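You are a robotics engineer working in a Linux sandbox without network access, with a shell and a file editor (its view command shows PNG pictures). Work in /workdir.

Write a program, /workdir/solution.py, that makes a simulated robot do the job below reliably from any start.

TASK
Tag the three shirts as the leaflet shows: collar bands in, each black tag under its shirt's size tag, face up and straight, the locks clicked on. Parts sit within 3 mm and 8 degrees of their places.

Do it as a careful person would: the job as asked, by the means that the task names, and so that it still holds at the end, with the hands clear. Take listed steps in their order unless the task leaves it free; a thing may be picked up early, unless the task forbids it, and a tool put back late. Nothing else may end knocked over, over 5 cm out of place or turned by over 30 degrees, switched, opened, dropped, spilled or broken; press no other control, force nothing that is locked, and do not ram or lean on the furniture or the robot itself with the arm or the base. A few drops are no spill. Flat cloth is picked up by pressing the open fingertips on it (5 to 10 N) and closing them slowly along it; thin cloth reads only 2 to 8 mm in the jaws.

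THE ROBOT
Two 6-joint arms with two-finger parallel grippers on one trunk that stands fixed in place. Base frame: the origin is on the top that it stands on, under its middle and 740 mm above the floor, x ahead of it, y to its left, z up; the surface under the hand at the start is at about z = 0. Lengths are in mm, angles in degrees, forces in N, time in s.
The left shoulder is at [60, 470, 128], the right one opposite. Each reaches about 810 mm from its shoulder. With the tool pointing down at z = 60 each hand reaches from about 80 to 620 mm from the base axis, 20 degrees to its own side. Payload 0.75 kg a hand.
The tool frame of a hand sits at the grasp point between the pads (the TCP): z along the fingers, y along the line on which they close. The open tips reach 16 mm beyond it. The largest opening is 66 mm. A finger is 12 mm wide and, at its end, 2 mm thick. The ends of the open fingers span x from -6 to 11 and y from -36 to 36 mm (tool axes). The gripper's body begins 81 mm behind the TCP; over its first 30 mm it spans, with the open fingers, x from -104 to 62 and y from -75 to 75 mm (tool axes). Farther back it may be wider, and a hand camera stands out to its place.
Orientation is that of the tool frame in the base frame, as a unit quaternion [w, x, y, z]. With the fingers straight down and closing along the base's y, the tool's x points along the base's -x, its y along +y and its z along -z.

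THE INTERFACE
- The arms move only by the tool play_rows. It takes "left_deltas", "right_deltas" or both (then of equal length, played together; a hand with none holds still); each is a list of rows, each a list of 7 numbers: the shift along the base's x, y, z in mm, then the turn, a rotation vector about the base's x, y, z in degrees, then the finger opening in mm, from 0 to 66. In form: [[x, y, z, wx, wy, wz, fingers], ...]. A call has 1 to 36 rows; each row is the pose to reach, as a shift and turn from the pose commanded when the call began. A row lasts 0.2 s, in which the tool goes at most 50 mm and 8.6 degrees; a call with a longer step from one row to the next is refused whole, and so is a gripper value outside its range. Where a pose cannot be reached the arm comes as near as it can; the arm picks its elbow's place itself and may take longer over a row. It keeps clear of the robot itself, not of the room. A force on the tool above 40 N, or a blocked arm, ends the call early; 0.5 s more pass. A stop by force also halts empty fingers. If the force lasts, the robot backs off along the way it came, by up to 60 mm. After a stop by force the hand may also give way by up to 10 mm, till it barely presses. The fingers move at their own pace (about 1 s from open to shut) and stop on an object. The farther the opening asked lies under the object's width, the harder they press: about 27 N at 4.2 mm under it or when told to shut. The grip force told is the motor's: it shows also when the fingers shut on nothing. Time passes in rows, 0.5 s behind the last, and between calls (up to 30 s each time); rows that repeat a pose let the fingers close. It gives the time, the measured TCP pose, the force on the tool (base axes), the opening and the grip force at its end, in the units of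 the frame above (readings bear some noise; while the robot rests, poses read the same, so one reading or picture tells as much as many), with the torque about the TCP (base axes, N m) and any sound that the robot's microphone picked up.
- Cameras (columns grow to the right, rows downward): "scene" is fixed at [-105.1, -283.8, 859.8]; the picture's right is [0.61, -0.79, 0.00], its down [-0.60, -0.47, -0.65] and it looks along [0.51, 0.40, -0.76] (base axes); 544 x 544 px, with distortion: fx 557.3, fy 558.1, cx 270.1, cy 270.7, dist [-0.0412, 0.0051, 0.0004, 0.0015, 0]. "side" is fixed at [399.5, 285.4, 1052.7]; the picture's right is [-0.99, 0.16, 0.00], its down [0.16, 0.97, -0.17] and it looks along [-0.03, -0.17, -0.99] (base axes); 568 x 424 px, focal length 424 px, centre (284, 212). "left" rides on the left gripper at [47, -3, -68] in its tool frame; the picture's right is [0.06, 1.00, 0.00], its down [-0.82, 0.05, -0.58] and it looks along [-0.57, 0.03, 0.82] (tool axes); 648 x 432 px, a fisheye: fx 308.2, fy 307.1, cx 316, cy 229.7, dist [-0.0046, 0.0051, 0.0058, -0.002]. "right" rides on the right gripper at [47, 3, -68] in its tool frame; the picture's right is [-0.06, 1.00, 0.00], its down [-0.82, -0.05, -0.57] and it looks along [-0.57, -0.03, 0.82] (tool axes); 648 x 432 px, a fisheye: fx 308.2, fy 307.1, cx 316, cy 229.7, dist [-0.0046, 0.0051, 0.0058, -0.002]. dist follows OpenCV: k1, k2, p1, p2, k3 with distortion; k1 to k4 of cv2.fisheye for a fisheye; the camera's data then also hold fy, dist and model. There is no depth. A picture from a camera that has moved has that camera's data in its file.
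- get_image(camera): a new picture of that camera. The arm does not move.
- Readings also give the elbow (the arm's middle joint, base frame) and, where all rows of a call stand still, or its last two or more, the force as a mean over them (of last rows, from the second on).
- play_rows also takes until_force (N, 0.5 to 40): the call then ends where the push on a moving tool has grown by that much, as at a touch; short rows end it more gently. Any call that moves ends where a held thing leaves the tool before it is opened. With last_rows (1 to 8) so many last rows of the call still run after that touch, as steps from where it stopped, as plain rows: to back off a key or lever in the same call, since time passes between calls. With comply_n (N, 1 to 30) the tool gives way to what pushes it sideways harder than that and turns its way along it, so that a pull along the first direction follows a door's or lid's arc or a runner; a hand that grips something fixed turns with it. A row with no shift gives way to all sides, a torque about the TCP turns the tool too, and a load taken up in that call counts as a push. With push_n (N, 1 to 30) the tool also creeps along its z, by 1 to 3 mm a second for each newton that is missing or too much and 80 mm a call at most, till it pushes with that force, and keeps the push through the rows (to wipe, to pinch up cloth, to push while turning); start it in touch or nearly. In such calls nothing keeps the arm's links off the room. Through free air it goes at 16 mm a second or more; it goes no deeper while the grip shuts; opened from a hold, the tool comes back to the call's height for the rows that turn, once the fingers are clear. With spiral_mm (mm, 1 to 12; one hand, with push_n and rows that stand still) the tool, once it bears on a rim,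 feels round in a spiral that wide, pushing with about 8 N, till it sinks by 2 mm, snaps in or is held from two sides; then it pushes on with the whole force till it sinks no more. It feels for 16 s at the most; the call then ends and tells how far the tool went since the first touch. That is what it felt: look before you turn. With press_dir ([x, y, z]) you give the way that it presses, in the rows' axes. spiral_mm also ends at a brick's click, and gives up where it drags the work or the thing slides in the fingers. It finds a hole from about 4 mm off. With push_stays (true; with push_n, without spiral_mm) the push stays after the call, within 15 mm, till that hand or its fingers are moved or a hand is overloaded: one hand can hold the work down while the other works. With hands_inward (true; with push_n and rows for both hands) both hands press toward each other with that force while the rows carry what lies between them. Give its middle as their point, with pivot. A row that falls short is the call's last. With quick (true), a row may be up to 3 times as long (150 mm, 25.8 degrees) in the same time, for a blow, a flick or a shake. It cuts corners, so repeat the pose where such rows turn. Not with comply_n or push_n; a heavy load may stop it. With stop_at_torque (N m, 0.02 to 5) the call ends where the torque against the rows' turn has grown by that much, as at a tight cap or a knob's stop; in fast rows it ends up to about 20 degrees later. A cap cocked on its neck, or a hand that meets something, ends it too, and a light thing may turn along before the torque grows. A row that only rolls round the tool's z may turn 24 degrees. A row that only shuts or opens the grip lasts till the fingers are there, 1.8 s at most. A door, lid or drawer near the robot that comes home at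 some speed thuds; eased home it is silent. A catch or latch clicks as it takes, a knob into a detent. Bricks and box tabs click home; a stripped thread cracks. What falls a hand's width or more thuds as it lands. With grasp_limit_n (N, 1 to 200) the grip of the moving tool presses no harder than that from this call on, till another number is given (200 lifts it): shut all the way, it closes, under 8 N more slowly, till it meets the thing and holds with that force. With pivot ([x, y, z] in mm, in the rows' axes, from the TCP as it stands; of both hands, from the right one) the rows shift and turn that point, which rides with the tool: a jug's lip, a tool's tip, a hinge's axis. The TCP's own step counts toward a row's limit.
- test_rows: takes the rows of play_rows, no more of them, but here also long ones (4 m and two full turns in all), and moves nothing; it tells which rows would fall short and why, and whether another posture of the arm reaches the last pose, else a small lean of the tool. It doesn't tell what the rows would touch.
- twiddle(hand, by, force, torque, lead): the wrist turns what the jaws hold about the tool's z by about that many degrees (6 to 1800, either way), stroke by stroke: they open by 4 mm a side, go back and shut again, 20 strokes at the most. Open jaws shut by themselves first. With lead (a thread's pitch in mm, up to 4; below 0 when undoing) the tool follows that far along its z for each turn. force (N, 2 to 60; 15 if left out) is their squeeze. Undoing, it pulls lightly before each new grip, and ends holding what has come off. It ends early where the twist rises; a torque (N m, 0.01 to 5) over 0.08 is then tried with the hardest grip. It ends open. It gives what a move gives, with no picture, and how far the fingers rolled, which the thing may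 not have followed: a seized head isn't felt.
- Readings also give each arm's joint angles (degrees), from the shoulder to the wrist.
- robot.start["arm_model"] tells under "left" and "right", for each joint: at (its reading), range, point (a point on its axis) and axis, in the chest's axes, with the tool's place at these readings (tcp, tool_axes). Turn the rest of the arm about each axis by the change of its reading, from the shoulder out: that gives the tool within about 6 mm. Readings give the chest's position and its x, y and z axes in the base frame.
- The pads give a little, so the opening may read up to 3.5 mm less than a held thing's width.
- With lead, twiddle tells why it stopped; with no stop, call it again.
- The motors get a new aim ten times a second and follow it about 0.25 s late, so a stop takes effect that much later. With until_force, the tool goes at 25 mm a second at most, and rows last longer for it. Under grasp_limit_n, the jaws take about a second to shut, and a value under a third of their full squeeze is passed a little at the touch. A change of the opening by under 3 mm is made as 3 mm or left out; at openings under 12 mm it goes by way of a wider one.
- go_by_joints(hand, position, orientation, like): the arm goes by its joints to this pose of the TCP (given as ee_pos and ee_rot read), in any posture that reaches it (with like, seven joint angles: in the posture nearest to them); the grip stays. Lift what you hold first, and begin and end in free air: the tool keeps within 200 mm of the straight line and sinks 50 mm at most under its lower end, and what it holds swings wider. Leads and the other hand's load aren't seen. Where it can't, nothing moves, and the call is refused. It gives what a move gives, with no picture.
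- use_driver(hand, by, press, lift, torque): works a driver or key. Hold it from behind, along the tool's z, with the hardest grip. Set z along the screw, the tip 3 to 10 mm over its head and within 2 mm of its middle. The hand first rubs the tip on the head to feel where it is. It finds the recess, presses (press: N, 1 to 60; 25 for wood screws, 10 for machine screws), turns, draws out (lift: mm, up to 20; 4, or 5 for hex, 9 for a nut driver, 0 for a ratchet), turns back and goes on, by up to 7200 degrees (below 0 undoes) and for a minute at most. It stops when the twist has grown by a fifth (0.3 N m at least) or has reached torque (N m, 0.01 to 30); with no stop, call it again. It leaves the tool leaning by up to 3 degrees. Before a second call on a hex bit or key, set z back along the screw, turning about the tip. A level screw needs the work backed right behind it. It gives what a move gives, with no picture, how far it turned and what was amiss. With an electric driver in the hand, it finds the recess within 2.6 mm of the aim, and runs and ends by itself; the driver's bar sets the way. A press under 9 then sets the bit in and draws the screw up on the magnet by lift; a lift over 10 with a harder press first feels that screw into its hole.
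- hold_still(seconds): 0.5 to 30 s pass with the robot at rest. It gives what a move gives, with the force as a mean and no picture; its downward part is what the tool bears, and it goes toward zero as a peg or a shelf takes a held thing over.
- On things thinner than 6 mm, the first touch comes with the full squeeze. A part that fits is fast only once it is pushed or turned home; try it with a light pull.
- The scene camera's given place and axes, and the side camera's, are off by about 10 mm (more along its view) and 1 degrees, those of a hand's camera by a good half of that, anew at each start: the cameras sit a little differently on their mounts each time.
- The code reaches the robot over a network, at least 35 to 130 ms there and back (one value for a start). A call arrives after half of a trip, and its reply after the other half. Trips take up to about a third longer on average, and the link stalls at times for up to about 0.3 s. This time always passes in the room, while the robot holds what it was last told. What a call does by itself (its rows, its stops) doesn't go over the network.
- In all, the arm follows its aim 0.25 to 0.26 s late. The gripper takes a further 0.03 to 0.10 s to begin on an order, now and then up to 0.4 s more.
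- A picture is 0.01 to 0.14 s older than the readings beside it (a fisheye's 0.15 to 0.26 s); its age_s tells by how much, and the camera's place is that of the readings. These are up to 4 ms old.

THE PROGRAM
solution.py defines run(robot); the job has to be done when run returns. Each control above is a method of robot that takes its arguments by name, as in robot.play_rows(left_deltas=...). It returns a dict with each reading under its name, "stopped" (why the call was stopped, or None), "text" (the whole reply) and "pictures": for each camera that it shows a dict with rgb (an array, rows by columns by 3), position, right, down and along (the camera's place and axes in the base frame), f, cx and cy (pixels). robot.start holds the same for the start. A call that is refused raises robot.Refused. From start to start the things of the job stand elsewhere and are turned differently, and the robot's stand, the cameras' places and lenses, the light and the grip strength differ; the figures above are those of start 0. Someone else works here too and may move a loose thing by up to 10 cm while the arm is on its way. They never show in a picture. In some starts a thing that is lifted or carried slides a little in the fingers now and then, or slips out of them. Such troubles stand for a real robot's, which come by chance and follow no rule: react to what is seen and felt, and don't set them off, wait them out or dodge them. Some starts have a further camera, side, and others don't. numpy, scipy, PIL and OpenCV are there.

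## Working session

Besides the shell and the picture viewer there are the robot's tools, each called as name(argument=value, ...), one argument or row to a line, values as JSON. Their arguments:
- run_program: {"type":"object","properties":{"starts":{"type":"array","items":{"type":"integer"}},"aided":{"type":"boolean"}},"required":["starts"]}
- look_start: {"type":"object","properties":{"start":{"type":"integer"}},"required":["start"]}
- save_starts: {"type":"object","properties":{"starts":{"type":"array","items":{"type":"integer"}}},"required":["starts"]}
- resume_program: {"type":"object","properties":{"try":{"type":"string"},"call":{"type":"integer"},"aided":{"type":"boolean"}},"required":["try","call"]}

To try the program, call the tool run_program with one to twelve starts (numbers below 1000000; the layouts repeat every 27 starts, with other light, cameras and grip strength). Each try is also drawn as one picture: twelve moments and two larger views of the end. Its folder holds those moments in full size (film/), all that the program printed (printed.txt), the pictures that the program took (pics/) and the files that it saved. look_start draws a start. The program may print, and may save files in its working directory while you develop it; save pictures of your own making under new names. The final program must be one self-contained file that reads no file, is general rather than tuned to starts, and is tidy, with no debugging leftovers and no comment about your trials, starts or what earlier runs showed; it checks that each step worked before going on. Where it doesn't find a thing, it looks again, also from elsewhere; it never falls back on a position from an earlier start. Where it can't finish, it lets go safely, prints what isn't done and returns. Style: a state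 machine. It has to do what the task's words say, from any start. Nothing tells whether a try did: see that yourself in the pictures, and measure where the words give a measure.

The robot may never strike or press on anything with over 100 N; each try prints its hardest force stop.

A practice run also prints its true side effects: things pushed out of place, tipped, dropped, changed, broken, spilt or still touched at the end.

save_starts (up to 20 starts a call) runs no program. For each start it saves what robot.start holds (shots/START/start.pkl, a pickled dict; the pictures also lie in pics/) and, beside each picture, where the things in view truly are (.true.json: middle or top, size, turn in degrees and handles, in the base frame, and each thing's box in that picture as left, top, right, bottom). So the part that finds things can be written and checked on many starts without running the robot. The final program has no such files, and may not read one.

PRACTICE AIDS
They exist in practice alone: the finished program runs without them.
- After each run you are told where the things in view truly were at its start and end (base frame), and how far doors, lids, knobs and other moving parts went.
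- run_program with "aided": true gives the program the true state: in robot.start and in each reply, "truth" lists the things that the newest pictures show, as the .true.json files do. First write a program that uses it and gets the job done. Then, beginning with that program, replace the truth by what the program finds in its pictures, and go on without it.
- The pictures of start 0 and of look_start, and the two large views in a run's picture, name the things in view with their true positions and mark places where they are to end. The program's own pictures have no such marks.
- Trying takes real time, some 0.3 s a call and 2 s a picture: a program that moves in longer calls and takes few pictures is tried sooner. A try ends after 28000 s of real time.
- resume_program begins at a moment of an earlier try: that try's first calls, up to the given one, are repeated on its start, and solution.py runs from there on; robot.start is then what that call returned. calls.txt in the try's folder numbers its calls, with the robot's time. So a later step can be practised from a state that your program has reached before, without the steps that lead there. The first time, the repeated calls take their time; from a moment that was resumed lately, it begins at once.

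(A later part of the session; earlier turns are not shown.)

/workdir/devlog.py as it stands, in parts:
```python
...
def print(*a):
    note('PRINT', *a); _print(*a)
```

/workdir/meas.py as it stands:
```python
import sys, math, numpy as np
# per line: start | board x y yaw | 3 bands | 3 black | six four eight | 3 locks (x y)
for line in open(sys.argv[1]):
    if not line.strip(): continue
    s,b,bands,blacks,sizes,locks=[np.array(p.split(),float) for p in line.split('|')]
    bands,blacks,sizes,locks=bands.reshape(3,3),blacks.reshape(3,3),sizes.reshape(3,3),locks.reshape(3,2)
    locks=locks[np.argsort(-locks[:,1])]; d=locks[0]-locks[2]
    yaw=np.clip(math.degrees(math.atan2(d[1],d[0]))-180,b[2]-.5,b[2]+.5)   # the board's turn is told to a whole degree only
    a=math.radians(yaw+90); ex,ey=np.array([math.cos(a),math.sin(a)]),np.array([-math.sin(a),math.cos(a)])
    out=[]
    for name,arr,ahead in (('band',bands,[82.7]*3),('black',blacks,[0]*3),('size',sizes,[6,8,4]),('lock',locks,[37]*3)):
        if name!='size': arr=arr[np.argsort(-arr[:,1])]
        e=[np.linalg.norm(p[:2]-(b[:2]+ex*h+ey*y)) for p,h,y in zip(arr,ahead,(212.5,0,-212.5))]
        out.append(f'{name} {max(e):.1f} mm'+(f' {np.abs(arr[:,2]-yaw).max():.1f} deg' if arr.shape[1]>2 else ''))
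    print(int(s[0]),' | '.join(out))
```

run_program(
  starts=[305,306,307,308,309,310,311,312,313,314,315,316],
)

```text
start 305: the program ran to its end; ended at 950 s after 461 calls; force stops 0; side effects: none; picture: runs/058_start305/film.png
truly, at the start (base frame, mm): shirt board middle [290.0, 27.0, 20.0], turned -93.0 degrees; collar band middle [193.0, 462.0, 10.0], turned -105.0 degrees; black hang tag middle [518.0, 396.0, 14.0], turned -92.0 degrees; size six tag middle [512.0, 150.0, 14.0], turned -92.0 degrees; collar band middle [315.0, 427.0, 10.0], turned -114.0 degrees; black hang tag middle [513.0, 232.0, 14.0], turned -92.0 degrees; size four tag middle [509.0, -14.0, 14.0], turned -92.0 degrees; collar band middle [401.0, 480.0, 10.0], turned -84.0 degrees; black hang tag middle [508.0, 68.0, 14.0], turned -92.0 degrees; size eight tag middle [515.0, 314.0, 14.0], turned -92.0 degrees; tag lock middle [523.0, -94.0, 12.0], turned 88.0 degrees; tag lock middle [486.0, -135.0, 12.0], turned 88.0 degrees; tag lock middle [521.0, -178.0, 12.0], turned 88.0 degrees; tag rack middle [512.0, 116.0, 7.0], turned -92.0 degrees; tagging leaflet middle [689.0, 151.0, 133.0], turned -89.0 degrees; thumb nut middle [310.0, -425.0, 7.0], turned 90.0 degrees
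truly, at the end (base frame, mm): shirt board middle [290.0, 27.0, 20.0], turned -93.0 degrees; collar band middle [373.0, 22.0, 32.0], turned -95.0 degrees; black hang tag middle [302.0, 240.0, 25.0], turned -94.0 degrees; size six tag middle [308.0, 240.0, 25.0], turned -93.0 degrees; collar band middle [360.0, -189.0, 32.0], turned -95.0 degrees; black hang tag middle [289.0, 27.0, 25.0], turned -94.0 degrees; size four tag middle [297.0, 28.0, 25.0], turned -94.0 degrees; collar band middle [384.0, 235.0, 32.0], turned -94.0 degrees; black hang tag middle [276.0, -186.0, 25.0], turned -94.0 degrees; size eight tag middle [280.0, -185.0, 25.0], turned -94.0 degrees; tag lock middle [339.0, 238.0, 35.0], turned 84.0 degrees; tag lock middle [327.0, 25.0, 35.0], turned 85.0 degrees; tag lock middle [314.0, -188.0, 35.0], turned 84.0 degrees; thumb nut middle [310.0, -425.0, 7.0], turned 90.0 degrees; thumb nut middle [250.0, -425.0, 7.0], turned 90.0 degrees; eyelet middle [370.0, -425.0, 8.0], turned 90.0 degrees
Setback: the left arm was stopped: stopped in row 12 (left hand): the held thing left the tool; the commanded pose is now the measured one
Shirt 6 is tagged.
Shirt 4 is tagged.
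Shirt 8 is tagged.

start 306: the program ran to its end; ended at 891 s after 437 calls; force stops 0; side effects: none; picture: runs/058_start306/film.png
truly, at the start (base frame, mm): shirt board middle [265.0, 51.0, 20.0], turned -88.0 degrees; collar band middle [196.0, 497.0, 10.0], turned -90.0 degrees; black hang tag middle [487.0, 374.0, 14.0], turned -90.0 degrees; size six tag middle [490.0, 128.0, 14.0], turned -90.0 degrees; collar band middle [293.0, 480.0, 10.0], turned -99.0 degrees; black hang tag middle [488.0, 210.0, 14.0], turned -90.0 degrees; size four tag middle [493.0, -36.0, 14.0], turned -90.0 degrees; collar band middle [375.0, 439.0, 10.0], turned -93.0 degrees; black hang tag middle [489.0, 46.0, 14.0], turned -90.0 degrees; size eight tag middle [488.0, 292.0, 14.0], turned -90.0 degrees; tag lock middle [511.0, -116.0, 12.0], turned 90.0 degrees; tag lock middle [475.0, -158.0, 12.0], turned 90.0 degrees; tag lock middle [511.0, -200.0, 12.0], turned 90.0 degrees; tag rack middle [492.0, 94.0, 7.0], turned -90.0 degrees; tagging leaflet middle [674.0, 40.0, 133.0], turned -92.0 degrees; thumb nut middle [310.0, -425.0, 7.0], turned 90.0 degrees
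truly, at the end (base frame, mm): shirt board middle [265.0, 51.0, 20.0], turned -88.0 degrees; collar band middle [341.0, 266.0, 32.0], turned -89.0 degrees; black hang tag middle [257.0, 263.0, 25.0], turned -88.0 degrees; size six tag middle [264.0, 263.0, 25.0], turned -88.0 degrees; collar band middle [348.0, 52.0, 32.0], turned -89.0 degrees; black hang tag middle [264.0, 50.0, 25.0], turned -88.0 degrees; size four tag middle [273.0, 50.0, 25.0], turned -88.0 degrees; collar band middle [355.0, -160.0, 32.0], turned -88.0 degrees; black hang tag middle [271.0, -163.0, 25.0], turned -89.0 degrees; size eight tag middle [275.0, -162.0, 25.0], turned -88.0 degrees; tag lock middle [295.0, 265.0, 35.0], turned 92.0 degrees; tag lock middle [302.0, 52.0, 35.0], turned 99.0 degrees; tag lock middle [309.0, -161.0, 35.0], turned 95.0 degrees; thumb nut middle [310.0, -425.0, 7.0], turned 90.0 degrees; thumb nut middle [250.0, -425.0, 7.0], turned 90.0 degrees; eyelet middle [370.0, -425.0, 8.0], turned 90.0 degrees
Shirt 6 is tagged.
Shirt 4 is tagged.
Shirt 8 is tagged.

start 307: the program ran to its end; ended at 919 s after 443 calls; force stops 0; side effects: none; picture: runs/058_start307/film.png
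truly, at the start (base frame, mm): shirt board middle [259.0, 51.0, 20.0], turned -86.0 degrees; collar band middle [205.0, 444.0, 10.0], turned -105.0 degrees; black hang tag middle [473.0, 354.0, 14.0], turned -89.0 degrees; size six tag middle [480.0, 109.0, 14.0], turned -89.0 degrees; collar band middle [325.0, 471.0, 10.0], turned -98.0 degrees; black hang tag middle [476.0, 191.0, 14.0], turned -89.0 degrees; size four tag middle [486.0, -55.0, 14.0], turned -89.0 degrees; collar band middle [465.0, 467.0, 10.0], turned -81.0 degrees; black hang tag middle [480.0, 27.0, 14.0], turned -89.0 degrees; size eight tag middle [475.0, 273.0, 14.0], turned -89.0 degrees; tag lock middle [505.0, -135.0, 12.0], turned 91.0 degrees; tag lock middle [469.0, -178.0, 12.0], turned 91.0 degrees; tag lock middle [506.0, -219.0, 12.0], turned 91.0 degrees; tag rack middle [482.0, 75.0, 7.0], turned -89.0 degrees; eyelet middle [370.0, -425.0, 8.0], turned 90.0 degrees; thumb nut middle [310.0, -425.0, 7.0], turned 90.0 degrees
truly, at the end (base frame, mm): shirt board middle [259.0, 51.0, 20.0], turned -86.0 degrees; collar band middle [356.0, -156.0, 32.0], turned -87.0 degrees; black hang tag middle [243.0, 265.0, 25.0], turned -87.0 degrees; size six tag middle [250.0, 264.0, 25.0], turned -86.0 degrees; collar band middle [328.0, 269.0, 32.0], turned -86.0 degrees; black hang tag middle [259.0, 52.0, 25.0], turned -87.0 degrees; size four tag middle [267.0, 52.0, 25.0], turned -87.0 degrees; collar band middle [342.0, 56.0, 32.0], turned -86.0 degrees; black hang tag middle [272.0, -161.0, 25.0], turned -86.0 degrees; size eight tag middle [276.0, -161.0, 25.0], turned -86.0 degrees; tag lock middle [281.0, 266.0, 35.0], turned 91.0 degrees; tag lock middle [295.0, 54.0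, 35.0], turned 95.0 degrees; tag lock middle [309.0, -159.0, 35.0], turned 95.0 degrees; thumb nut middle [310.0, -425.0, 7.0], turned 90.0 degrees; thumb nut middle [250.0, -425.0, 7.0], turned 90.0 degrees; eyelet middle [370.0, -425.0, 8.0], turned 90.0 degrees
Setback: the black tag is not where it was
Setback: the black tag is not where it was
Setback: the black tag is not where it was
Shirt 6 is tagged.
Shirt 4 is tagged.
Shirt 8 is tagged.

start 308: the program ran to its end; ended at 874 s after 426 calls; force stops 0; side effects: none; picture: runs/058_start308/film.png
truly, at the start (base frame, mm): shirt board middle [290.0, 74.0, 20.0], turned -91.0 degrees; collar band middle [197.0, 473.0, 10.0], turned -109.0 degrees; black hang tag middle [486.0, 286.0, 14.0], turned -88.0 degrees; size six tag middle [495.0, 40.0, 14.0], turned -88.0 degrees; collar band middle [327.0, 496.0, 10.0], turned -94.0 degrees; black hang tag middle [490.0, 122.0, 14.0], turned -88.0 degrees; size four tag middle [501.0, -124.0, 14.0], turned -88.0 degrees; collar band middle [451.0, 467.0, 10.0], turned -83.0 degrees; black hang tag middle [495.0, -42.0, 14.0], turned -88.0 degrees; size eight tag middle [488.0, 204.0, 14.0], turned -88.0 degrees; tag lock middle [520.0, -203.0, 12.0], turned 92.0 degrees; tag lock middle [485.0, -246.0, 12.0], turned 92.0 degrees; tag lock middle [523.0, -287.0, 12.0], turned 92.0 degrees; tag rack middle [497.0, 6.0, 7.0], turned -88.0 degrees; tagging leaflet middle [680.0, 173.0, 133.0], turned -87.0 degrees; thumb nut middle [310.0, -425.0, 7.0], turned 90.0 degrees
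truly, at the end (base frame, mm): shirt board middle [290.0, 74.0, 20.0], turned -91.0 degrees; collar band middle [370.0, -140.0, 32.0], turned -92.0 degrees; black hang tag middle [293.0, 287.0, 25.0], turned -91.0 degrees; size six tag middle [299.0, 287.0, 25.0], turned -91.0 degrees; collar band middle [376.0, 286.0, 32.0], turned -91.0 degrees; black hang tag middle [289.0, 74.0, 25.0], turned -91.0 degrees; size four tag middle [298.0, 74.0, 25.0], turned -91.0 degrees; collar band middle [372.0, 72.0, 32.0], turned -92.0 degrees; black hang tag middle [286.0, -140.0, 25.0], turned -91.0 degrees; size eight tag middle [290.0, -139.0, 25.0], turned -91.0 degrees; tag lock middle [327.0, 73.0, 35.0], turned 136.0 degrees; tag lock middle [323.0, -140.0, 35.0], turned 94.0 degrees; tag lock middle [331.0, 286.0, 35.0], turned 92.0 degrees; thumb nut middle [310.0, -425.0, 7.0], turned 90.0 degrees; eyelet middle [370.0, -425.0, 8.0], turned 90.0 degrees; thumb nut middle [250.0, -425.0, 7.0], turned 90.0 degrees
Setback: no lock is in sight and in reach
Shirt 6 is tagged.
Shirt 4 is tagged.
Shirt 8 is tagged.

start 309: the program ran to its end; ended at 898 s after 458 calls; force stops 0; side effects: none; picture: runs/058_start309/film.png
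truly, at the start (base frame, mm): shirt board middle [307.0, 54.0, 20.0], turned -89.0 degrees; collar band middle [196.0, 462.0, 10.0], turned -67.0 degrees; black hang tag middle [503.0, 469.0, 14.0], turned -89.0 degrees; size six tag middle [509.0, 224.0, 14.0], turned -89.0 degrees; collar band middle [317.0, 500.0, 10.0], turned -106.0 degrees; black hang tag middle [506.0, 306.0, 14.0], turned -89.0 degrees; size four tag middle [514.0, 60.0, 14.0], turned -89.0 degrees; collar band middle [399.0, 477.0, 10.0], turned -89.0 degrees; black hang tag middle [508.0, 142.0, 14.0], turned -89.0 degrees; size eight tag middle [504.0, 388.0, 14.0], turned -89.0 degrees; tag lock middle [532.0, -20.0, 12.0], turned 91.0 degrees; tag lock middle [497.0, -63.0, 12.0], turned 91.0 degrees; tag lock middle [534.0, -104.0, 12.0], turned 91.0 degrees; red string cone middle [460.0, -660.0, 58.0], turned 90.0 degrees; guide bar middle [345.0, -660.0, 21.0], turned -90.0 degrees; spindle middle [392.0, -590.0, 46.0], turned 90.0 degrees
truly, at the end (base frame, mm): shirt board middle [307.0, 54.0, 20.0], turned -89.0 degrees; collar band middle [393.0, -158.0, 32.0], turned -89.0 degrees; black hang tag middle [304.0, 267.0, 25.0], turned -89.0 degrees; size six tag middle [310.0, 267.0, 25.0], turned -89.0 degrees; collar band middle [386.0, 268.0, 32.0], turned -89.0 degrees; black hang tag middle [307.0, 54.0, 25.0], turned -89.0 degrees; size four tag middle [314.0, 54.0, 25.0], turned -89.0 degrees; collar band middle [389.0, 54.0, 32.0], turned -89.0 degrees; black hang tag middle [309.0, -160.0, 25.0], turned -89.0 degrees; size eight tag middle [313.0, -160.0, 25.0], turned -89.0 degrees; tag lock middle [341.0, 267.0, 35.0], turned 131.0 degrees; tag lock middle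 [344.0, 54.0, 35.0], turned 113.0 degrees; tag lock middle [347.0, -159.0, 35.0], turned 94.0 degrees; thumb nut middle [310.0, -425.0, 7.0], turned 90.0 degrees; thumb nut middle [250.0, -425.0, 7.0], turned 90.0 degrees; eyelet middle [370.0, -425.0, 8.0], turned 90.0 degrees
Shirt 6 is tagged.
Shirt 4 is tagged.
Shirt 8 is tagged.

start 310: the program ran to its end; ended at 825 s after 413 calls; force stops 0; side effects: none; picture: runs/058_start310/film.png
truly, at the start (base frame, mm): shirt board middle [281.0, 172.0, 20.0], turned -95.0 degrees; collar band middle [137.0, 586.0, 10.0], turned -95.0 degrees; black hang tag middle [499.0, 450.0, 14.0], turned -90.0 degrees; size six tag middle [501.0, 204.0, 14.0], turned -90.0 degrees; collar band middle [225.0, 584.0, 10.0], turned -102.0 degrees; black hang tag middle [499.0, 286.0, 14.0], turned -90.0 degrees; size four tag middle [503.0, 40.0, 14.0], turned -90.0 degrees; collar band middle [428.0, 578.0, 10.0], turned -55.0 degrees; black hang tag middle [499.0, 122.0, 14.0], turned -90.0 degrees; size eight tag middle [499.0, 368.0, 14.0], turned -90.0 degrees; tag lock middle [520.0, -40.0, 12.0], turned 90.0 degrees; tag lock middle [484.0, -82.0, 12.0], turned 90.0 degrees; tag lock middle [520.0, -124.0, 12.0], turned 90.0 degrees; tag rack middle [502.0, 170.0, 7.0], turned -90.0 degrees; eyelet middle [370.0, -325.0, 8.0], turned 90.0 degrees; thumb nut middle [310.0, -325.0, 7.0], turned 90.0 degrees
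truly, at the end (base frame, mm): shirt board middle [281.0, 172.0, 20.0], turned -95.0 degrees; collar band middle [344.0, -48.0, 32.0], turned -96.0 degrees; black hang tag middle [300.0, 385.0, 25.0], turned -95.0 degrees; size six tag middle [307.0, 384.0, 25.0], turned -95.0 degrees; collar band middle [364.0, 164.0, 32.0], turned -94.0 degrees; black hang tag middle [280.0, 174.0, 25.0], turned -96.0 degrees; size four tag middle [288.0, 171.0, 25.0], turned -96.0 degrees; collar band middle [383.0, 377.0, 32.0], turned -95.0 degrees; black hang tag middle [260.0, -40.0, 25.0], turned -96.0 degrees; size eight tag middle [264.0, -40.0, 25.0], turned -96.0 degrees; tag lock middle [318.0, 169.0, 35.0], turned 126.0 degrees; tag lock middle [338.0, 381.0, 35.0], turned 85.0 degrees; tag lock middle [298.0, -43.0, 35.0], turned 89.0 degrees; thumb nut middle [310.0, -325.0, 7.0], turned 90.0 degrees; thumb nut middle [250.0, -325.0, 7.0], turned 90.0 degrees; eyelet middle [370.0, -325.0, 8.0], turned 90.0 degrees
Shirt 6 is tagged.
Shirt 4 is tagged.
Shirt 8 is tagged.

start 311: the program ran to its end; ended at 948 s after 441 calls; force stops 0; side effects: none; picture: runs/058_start311/film.png
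truly, at the start (base frame, mm): shirt board middle [278.0, 60.0, 20.0], turned -87.0 degrees; collar band middle [230.0, 449.0, 10.0], turned -98.0 degrees; black hang tag middle [510.0, 398.0, 14.0], turned -93.0 degrees; size six tag middle [501.0, 152.0, 14.0], turned -93.0 degrees; collar band middle [314.0, 495.0, 10.0], turned -94.0 degrees; black hang tag middle [503.0, 234.0, 14.0], turned -93.0 degrees; size four tag middle [496.0, -12.0, 14.0], turned -93.0 degrees; collar band middle [395.0, 496.0, 10.0], turned -86.0 degrees; black hang tag middle [495.0, 71.0, 14.0], turned -93.0 degrees; size eight tag middle [506.0, 316.0, 14.0], turned -93.0 degrees; tag lock middle [509.0, -92.0, 12.0], turned 87.0 degrees; tag lock middle [471.0, -133.0, 12.0], turned 87.0 degrees; tag lock middle [505.0, -176.0, 12.0], turned 87.0 degrees; tag rack middle [501.0, 118.0, 7.0], turned -93.0 degrees; tagging leaflet middle [683.0, 95.0, 133.0], turned -89.0 degrees; thumb nut middle [310.0, -425.0, 7.0], turned 90.0 degrees
truly, at the end (base frame, mm): shirt board middle [278.0, 61.0, 20.0], turned -87.0 degrees; collar band middle [372.0, -148.0, 32.0], turned -88.0 degrees; black hang tag middle [266.0, 273.0, 25.0], turned -87.0 degrees; size six tag middle [271.0, 273.0, 25.0], turned -87.0 degrees; collar band middle [348.0, 277.0, 32.0], turned -87.0 degrees; black hang tag middle [277.0, 61.0, 25.0], turned -87.0 degrees; size four tag middle [285.0, 62.0, 25.0], turned -87.0 degrees; collar band middle [361.0, 64.0, 32.0], turned -87.0 degrees; black hang tag middle [289.0, -153.0, 25.0], turned -87.0 degrees; size eight tag middle [293.0, -152.0, 25.0], turned -87.0 degrees; tag lock middle [303.0, 275.0, 35.0], turned 90.0 degrees; tag lock middle [315.0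, 63.0, 35.0], turned 98.0 degrees; tag lock middle [327.0, -150.0, 35.0], turned 92.0 degrees; thumb nut middle [310.0, -425.0, 7.0], turned 90.0 degrees; thumb nut middle [250.0, -425.0, 7.0], turned 90.0 degrees; eyelet middle [370.0, -425.0, 8.0], turned 90.0 degrees
Shirt 6 is tagged.
Shirt 4 is tagged.
Shirt 8 is tagged.

start 312: the program ran to its end; ended at 887 s after 432 calls; force stops 0; side effects: none; picture: runs/058_start312/film.png
truly, at the start (base frame, mm): shirt board middle [272.0, 72.0, 20.0], turned -87.0 degrees; collar band middle [218.0, 500.0, 10.0], turned -73.0 degrees; black hang tag middle [491.0, 319.0, 14.0], turned -89.0 degrees; size six tag middle [498.0, 73.0, 14.0], turned -89.0 degrees; collar band middle [317.0, 497.0, 10.0], turned -100.0 degrees; black hang tag middle [495.0, 155.0, 14.0], turned -89.0 degrees; size four tag middle [504.0, -91.0, 14.0], turned -89.0 degrees; collar band middle [446.0, 481.0, 10.0], turned -70.0 degrees; black hang tag middle [498.0, -9.0, 14.0], turned -89.0 degrees; size eight tag middle [493.0, 237.0, 14.0], turned -89.0 degrees; tag lock middle [523.0, -171.0, 12.0], turned 91.0 degrees; tag lock middle [487.0, -213.0, 12.0], turned 91.0 degrees; tag lock middle [524.0, -255.0, 12.0], turned 91.0 degrees; tag rack middle [500.0, 39.0, 7.0], turned -89.0 degrees; eyelet middle [370.0, -425.0, 8.0], turned 90.0 degrees; eyelet middle [415.0, -425.0, 8.0], turned 90.0 degrees
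truly, at the end (base frame, mm): shirt board middle [272.0, 72.0, 20.0], turned -87.0 degrees; collar band middle [346.0, 288.0, 32.0], turned -88.0 degrees; black hang tag middle [262.0, 285.0, 25.0], turned -87.0 degrees; size six tag middle [269.0, 286.0, 25.0], turned -87.0 degrees; collar band middle [355.0, 75.0, 32.0], turned -88.0 degrees; black hang tag middle [272.0, 72.0, 25.0], turned -87.0 degrees; size four tag middle [280.0, 73.0, 25.0], turned -88.0 degrees; collar band middle [366.0, -136.0, 32.0], turned -88.0 degrees; black hang tag middle [282.0, -141.0, 25.0], turned -87.0 degrees; size eight tag middle [285.0, -140.0, 25.0], turned -87.0 degrees; tag lock middle [299.0, 287.0, 35.0], turned 98.0 degrees; tag lock middle [309.0, 74.0, 35.0], turned 115.0 degrees; tag lock middle [319.0, -139.0, 35.0], turned 93.0 degrees; thumb nut middle [310.0, -425.0, 7.0], turned 90.0 degrees; thumb nut middle [250.0, -425.0, 7.0], turned 90.0 degrees; eyelet middle [370.0, -425.0, 8.0], turned 90.0 degrees
Shirt 6 is tagged.
Shirt 4 is tagged.
Shirt 8 is tagged.

start 313: the program ran to its end; ended at 1026 s after 485 calls; force stops 0; side effects: none; picture: runs/058_start313/film.png
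truly, at the start (base frame, mm): shirt board middle [285.0, 71.0, 20.0], turned -86.0 degrees; collar band middle [223.0, 466.0, 10.0], turned -89.0 degrees; black hang tag middle [496.0, 364.0, 14.0], turned -90.0 degrees; size six tag middle [497.0, 118.0, 14.0], turned -90.0 degrees; collar band middle [309.0, 490.0, 10.0], turned -107.0 degrees; black hang tag middle [495.0, 200.0, 14.0], turned -90.0 degrees; size four tag middle [498.0, -46.0, 14.0], turned -90.0 degrees; collar band middle [515.0, 473.0, 10.0], turned -77.0 degrees; black hang tag middle [495.0, 36.0, 14.0], turned -90.0 degrees; size eight tag middle [495.0, 282.0, 14.0], turned -90.0 degrees; tag lock middle [515.0, -127.0, 12.0], turned 90.0 degrees; tag lock middle [479.0, -168.0, 12.0], turned 90.0 degrees; tag lock middle [515.0, -211.0, 12.0], turned 90.0 degrees; tag rack middle [498.0, 84.0, 7.0], turned -90.0 degrees; tagging leaflet middle [663.0, 92.0, 133.0], turned -90.0 degrees; eyelet middle [370.0, -425.0, 8.0], turned 90.0 degrees
truly, at the end (base frame, mm): shirt board middle [285.0, 71.0, 20.0], turned -86.0 degrees; collar band middle [369.0, 76.0, 32.0], turned -87.0 degrees; black hang tag middle [270.0, 283.0, 25.0], turned -86.0 degrees; size six tag middle [275.0, 284.0, 25.0], turned -86.0 degrees; collar band middle [353.0, 289.0, 32.0], turned -86.0 degrees; black hang tag middle [284.0, 71.0, 25.0], turned -86.0 degrees; size four tag middle [292.0, 72.0, 25.0], turned -86.0 degrees; collar band middle [384.0, -135.0, 32.0], turned -87.0 degrees; black hang tag middle [299.0, -143.0, 25.0], turned -86.0 degrees; size eight tag middle [303.0, -142.0, 25.0], turned -86.0 degrees; tag lock middle [307.0, 286.0, 35.0], turned 95.0 degrees; tag lock middle [322.0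, 73.0, 35.0], turned 121.0 degrees; tag lock middle [337.0, -139.0, 35.0], turned 96.0 degrees; thumb nut middle [310.0, -425.0, 7.0], turned 90.0 degrees; thumb nut middle [250.0, -425.0, 7.0], turned 90.0 degrees; eyelet middle [370.0, -425.0, 8.0], turned 90.0 degrees
Setback: the collar band is not where it was
Setback: the right arm was stopped: stopped in row 10 (right hand): the held thing left the tool; the commanded pose is now the measured one
Shirt 6 is tagged.
Shirt 4 is tagged.
Shirt 8 is tagged.

start 314: the program ran to its end; ended at 888 s after 435 calls; force stops 0; side effects: none; picture: runs/058_start314/film.png
truly, at the start (base frame, mm): shirt board middle [284.0, 37.0, 20.0], turned -95.0 degrees; collar band middle [228.0, 486.0, 10.0], turned -81.0 degrees; black hang tag middle [508.0, 362.0, 14.0], turned -91.0 degrees; size six tag middle [504.0, 116.0, 14.0], turned -91.0 degrees; collar band middle [329.0, 504.0, 10.0], turned -87.0 degrees; black hang tag middle [504.0, 198.0, 14.0], turned -91.0 degrees; size four tag middle [503.0, -48.0, 14.0], turned -91.0 degrees; collar band middle [438.0, 476.0, 10.0], turned -79.0 degrees; black hang tag middle [501.0, 34.0, 14.0], turned -91.0 degrees; size eight tag middle [506.0, 280.0, 14.0], turned -91.0 degrees; tag lock middle [518.0, -128.0, 12.0], turned 89.0 degrees; tag lock middle [481.0, -169.0, 12.0], turned 89.0 degrees; tag lock middle [516.0, -212.0, 12.0], turned 89.0 degrees; tag rack middle [505.0, 82.0, 7.0], turned -91.0 degrees; thumb nut middle [310.0, -425.0, 7.0], turned 90.0 degrees; eyelet middle [370.0, -425.0, 8.0], turned 90.0 degrees
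truly, at the end (base frame, mm): shirt board middle [284.0, 37.0, 20.0], turned -95.0 degrees; collar band middle [348.0, -182.0, 32.0], turned -95.0 degrees; black hang tag middle [302.0, 249.0, 25.0], turned -95.0 degrees; size six tag middle [308.0, 248.0, 25.0], turned -95.0 degrees; collar band middle [385.0, 242.0, 32.0], turned -95.0 degrees; black hang tag middle [283.0, 37.0, 25.0], turned -95.0 degrees; size four tag middle [291.0, 36.0, 25.0], turned -95.0 degrees; collar band middle [367.0, 29.0, 32.0], turned -95.0 degrees; black hang tag middle [264.0, -174.0, 25.0], turned -95.0 degrees; size eight tag middle [268.0, -176.0, 25.0], turned -95.0 degrees; tag lock middle [339.0, 246.0, 35.0], turned 85.0 degrees; tag lock middle [321.0, 34.0, 35.0], turned 85.0 degrees; tag lock middle [302.0, -178.0, 35.0], turned 91.0 degrees; thumb nut middle [310.0, -425.0, 7.0], turned 90.0 degrees; thumb nut middle [250.0, -425.0, 7.0], turned 90.0 degrees; eyelet middle [370.0, -425.0, 8.0], turned 90.0 degrees
Shirt 6 is tagged.
Shirt 4 is tagged.
Shirt 8 is tagged.

start 315: the program ran to its end; ended at 919 s after 446 calls; force stops 0; side effects: none; picture: runs/058_start315/film.png
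truly, at the start (base frame, mm): shirt board middle [264.0, 75.0, 20.0], turned -93.0 degrees; collar band middle [203.0, 482.0, 10.0], turned -106.0 degrees; black hang tag middle [506.0, 347.0, 14.0], turned -91.0 degrees; size six tag middle [502.0, 101.0, 14.0], turned -91.0 degrees; collar band middle [329.0, 504.0, 10.0], turned -93.0 degrees; black hang tag middle [502.0, 183.0, 14.0], turned -91.0 degrees; size four tag middle [500.0, -63.0, 14.0], turned -91.0 degrees; collar band middle [499.0, 450.0, 10.0], turned -74.0 degrees; black hang tag middle [498.0, 19.0, 14.0], turned -91.0 degrees; size eight tag middle [504.0, 265.0, 14.0], turned -91.0 degrees; tag lock middle [515.0, -143.0, 12.0], turned 89.0 degrees; tag lock middle [478.0, -184.0, 12.0], turned 89.0 degrees; tag lock middle [513.0, -227.0, 12.0], turned 89.0 degrees; tag rack middle [502.0, 67.0, 7.0], turned -91.0 degrees; tagging leaflet middle [684.0, 65.0, 133.0], turned -87.0 degrees; eyelet middle [370.0, -425.0, 8.0], turned 90.0 degrees
truly, at the end (base frame, mm): shirt board middle [264.0, 75.0, 20.0], turned -93.0 degrees; collar band middle [346.0, 70.0, 32.0], turned -94.0 degrees; black hang tag middle [275.0, 289.0, 25.0], turned -93.0 degrees; size six tag middle [281.0, 288.0, 25.0], turned -93.0 degrees; collar band middle [358.0, 283.0, 32.0], turned -94.0 degrees; black hang tag middle [263.0, 76.0, 25.0], turned -93.0 degrees; size four tag middle [271.0, 74.0, 25.0], turned -93.0 degrees; collar band middle [335.0, -142.0, 32.0], turned -93.0 degrees; black hang tag middle [251.0, -137.0, 25.0], turned -93.0 degrees; size eight tag middle [256.0, -137.0, 25.0], turned -93.0 degrees; tag lock middle [313.0, 286.0, 35.0], turned 82.0 degrees; tag lock middle [301.0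, 73.0, 35.0], turned 106.0 degrees; tag lock middle [289.0, -140.0, 35.0], turned 79.0 degrees; thumb nut middle [310.0, -425.0, 7.0], turned 90.0 degrees; thumb nut middle [250.0, -425.0, 7.0], turned 90.0 degrees; eyelet middle [370.0, -425.0, 8.0], turned 90.0 degrees
Setback: the collar band is not where it was
Shirt 6 is tagged.
Shirt 4 is tagged.
Shirt 8 is tagged.

start 316: the program ran to its end; ended at 924 s after 446 calls; force stops 0; side effects: none; picture: runs/058_start316/film.png
truly, at the start (base frame, mm): shirt board middle [276.0, 39.0, 20.0], turned -85.0 degrees; collar band middle [234.0, 459.0, 10.0], turned -102.0 degrees; black hang tag middle [499.0, 386.0, 14.0], turned -91.0 degrees; size six tag middle [497.0, 140.0, 14.0], turned -91.0 degrees; collar band middle [329.0, 472.0, 10.0], turned -90.0 degrees; black hang tag middle [497.0, 222.0, 14.0], turned -91.0 degrees; size four tag middle [497.0, -24.0, 14.0], turned -91.0 degrees; collar band middle [447.0, 498.0, 10.0], turned -111.0 degrees; black hang tag middle [494.0, 58.0, 14.0], turned -91.0 degrees; size eight tag middle [498.0, 304.0, 14.0], turned -91.0 degrees; tag lock middle [513.0, -105.0, 12.0], turned 89.0 degrees; tag lock middle [476.0, -146.0, 12.0], turned 89.0 degrees; tag lock middle [511.0, -189.0, 12.0], turned 89.0 degrees; tag rack middle [498.0, 106.0, 7.0], turned -91.0 degrees; eyelet middle [370.0, -425.0, 8.0], turned 90.0 degrees; thumb nut middle [310.0, -425.0, 7.0], turned 90.0 degrees
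truly, at the end (base frame, mm): shirt board middle [276.0, 39.0, 20.0], turned -85.0 degrees; collar band middle [378.0, -165.0, 32.0], turned -85.0 degrees; black hang tag middle [257.0, 251.0, 25.0], turned -85.0 degrees; size six tag middle [262.0, 252.0, 25.0], turned -85.0 degrees; collar band middle [359.0, 47.0, 32.0], turned -86.0 degrees; black hang tag middle [275.0, 39.0, 25.0], turned -85.0 degrees; size four tag middle [283.0, 40.0, 25.0], turned -85.0 degrees; collar band middle [340.0, 258.0, 32.0], turned -85.0 degrees; black hang tag middle [294.0, -173.0, 25.0], turned -85.0 degrees; size eight tag middle [298.0, -174.0, 25.0], turned -85.0 degrees; tag lock middle [294.0, 255.0, 35.0], turned 86.0 degrees; tag lock middle [332.0, -170.0, 35.0], turned 93.0 degrees; tag lock middle [313.0, 43.0, 35.0], turned 159.0 degrees; thumb nut middle [310.0, -425.0, 7.0], turned 90.0 degrees; thumb nut middle [250.0, -425.0, 7.0], turned 90.0 degrees; eyelet middle [370.0, -425.0, 8.0], turned 90.0 degrees
Setback: the lock is not where it was
Shirt 6 is tagged.
Shirt 4 is tagged.
Shirt 8 is tagged.
```

```bash
cd /workdir && cat > r058.txt <<'EOF'
305 | 290 27 -93 | 373 22 -95 360 -189 -95 384 235 -94 | 302 240 -94 289 27 -94 276 -186 -94 | 308 240 -93 297 28 -94 280 -185 -94 | 339 238 327 25 314 -188
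306 | 265 51 -88 | 341 266 -89 348 52 -89 355 -160 -88 | 257 263 -88 264 50 -88 271 -163 -89 | 264 263 -88 273 50 -88 275 -162 -88 | 295 265 302 52 309 -161
307 | 259 51 -86 | 356 -156 -87 328 269 -86 342 56 -86 | 243 265 -87 259 52 -87 272 -161 -86 | 250 264 -86 267 52 -87 276 -161 -86 | 281 266 295 54 309 -159
308 | 290 74 -91 | 370 -140 -92 376 286 -91 372 72 -92 | 293 287 -91 289 74 -91 286 -140 -91 | 299 287 -91 298 74 -91 290 -139 -91 | 327 73 323 -140 331 286
309 | 307 54 -89 | 393 -158 -89 386 268 -89 389 54 -89 | 304 267 -89 307 54 -89 309 -160 -89 | 310 267 -89 314 54 -89 313 -160 -89 | 341 267 344 54 347 -159
310 | 281 172 -95 | 344 -48 -96 364 164 -94 383 377 -95 | 300 385 -95 280 174 -96 260 -40 -96 | 307 384 -95 288 171 -96 264 -40 -96 | 318 169 338 381 298 -43
311 | 278 61 -87 | 372 -148 -88 348 277 -87 361 64 -87 | 266 273 -87 277 61 -87 289 -153 -87 | 271 273 -87 285 62 -87 293 -152 -87 | 303 275 315 63 327 -150
312 | 272 72 -87 | 346 288 -88 355 75 -88 366 -136 -88 | 262 285 -87 272 72 -87 282 -141 -87 | 269 286 -87 280 73 -88 285 -140 -87 | 299 287 309 74 319 -139
313 | 285 71 -86 | 369 76 -87 353 289 -86 384 -135 -87 | 270 283 -86 284 71 -86 299 -143 -86 | 275 284 -86 292 72 -86 303 -142 -86 | 307 286 322 73 337 -139
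314 | 284 37 -95 | 348 -182 -95 385 242 -95 367 29 -95 | 302 249 -95 283 37 -95 264 -174 -95 | 308 248 -95 291 36 -95 268 -176 -95 | 339 246 321 34 302 -178
315 | 264 75 -93 | 346 70 -94 358 283 -94 335 -142 -93 | 275 289 -93 263 76 -93 251 -137 -93 | 281 288 -93 271 74 -93 256 -137 -93 | 313 286 301 73 289 -140
316 | 276 39 -85 | 378 -165 -85 359 47 -86 340 258 -85 | 257 251 -85 275 39 -85 294 -173 -85 | 262 252 -85 283 40 -85 298 -174 -85 | 294 255 332 -170 313 43
EOF
python3 meas.py r058.txt; ls runs/058_start316 runs/058_start316/film; for s in $(seq 305 316); do echo $s $(grep -c -i "snap" runs/058_start$s/calls.txt) $(grep -c -i "pop" runs/058_start$s/calls.txt) $(grep -c -i "thud" runs/058_start$s/calls.txt); done; python3 - <<'EOF'
import glob, json
f=sorted(glob.glob('/workdir/shots/*/pics/*scene.true.json')+glob.glob('/workdir/shots/*/*scene.true.json'))[0]
d=json.load(open(f))
d=d if isinstance(d,list) else d.get('things',d)
for t in d:
    if 'lock' in json.dumps(t): print(t)
EOF
```

```text
305 band 1.2 mm 1.6 deg | black 1.8 mm 0.6 deg | size 1.8 mm 0.6 deg | lock 1.1 mm
306 band 1.8 mm 0.9 deg | black 1.9 mm 0.9 deg | size 1.3 mm 0.1 deg | lock 0.8 mm
307 band 0.7 mm 0.8 deg | black 2.8 mm 0.8 deg | size 1.2 mm 0.8 deg | lock 1.1 mm
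308 band 1.3 mm 0.9 deg | black 1.5 mm 0.1 deg | size 1.2 mm 0.1 deg | lock 0.8 mm
309 band 1.4 mm 0.2 deg | black 1.8 mm 0.2 deg | size 1.9 mm 0.2 deg | lock 1.0 mm
310 band 1.2 mm 1.4 deg | black 2.2 mm 0.6 deg | size 1.0 mm 0.6 deg | lock 0.9 mm
311 band 1.7 mm 1.2 deg | black 2.1 mm 0.2 deg | size 1.4 mm 0.2 deg | lock 0.9 mm
312 band 1.5 mm 0.7 deg | black 0.7 mm 0.3 deg | size 1.7 mm 0.7 deg | lock 1.0 mm
313 band 1.7 mm 1.0 deg | black 2.2 mm 0.0 deg | size 1.6 mm 0.0 deg | lock 0.6 mm
314 band 1.0 mm 0.0 deg | black 1.7 mm 0.0 deg | size 1.8 mm 0.0 deg | lock 0.6 mm
315 band 0.7 mm 0.8 deg | black 2.1 mm 0.2 deg | size 1.5 mm 0.2 deg | lock 0.9 mm
316 band 0.9 mm 1.1 deg | black 1.0 mm 0.1 deg | size 1.9 mm 0.1 deg | lock 1.1 mm
runs/058_start316:
calls.txt
film
film.png
pics
printed.txt
solution.py

runs/058_start316/film:
00_0s.png
01_36s.png
02_85s.png
03_122s.png
04_154s.png
05_222s.png
06_275s.png
07_389s.png
08_486s.png
09_671s.png
10_790s.png
11_924s.png
305 0 0 0
306 0 0 0
307 0 0 0
308 0 0 0
309 0 0 0
310 0 0 0
311 0 0 0
312 0 0 0
313 0 0 0
314 0 0 0
315 0 0 0
316 0 0 0
{'name': 'tag lock', 'centre': [516.0, -146.0, 12.0], 'size': [13.0, 13.0, 14.0], 'yaw': 89.0, 'tilt': 0, 'foot_top_z': [5.0, 19.0]}
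{'name': 'tag lock', 'centre': [479.0, -187.0, 12.0], 'size': [13.0, 13.0, 14.0], 'yaw': 89.0, 'tilt': 0, 'foot_top_z': [5.0, 19.0], 'box': [414, 345, 422, 356]}
{'name': 'tag lock', 'centre': [514.0, -230.0, 12.0], 'size': [13.0, 13.0, 14.0], 'yaw': 89.0, 'tilt': 0, 'foot_top_z': [5.0, 19.0], 'box': [444, 345, 451, 355]}
```

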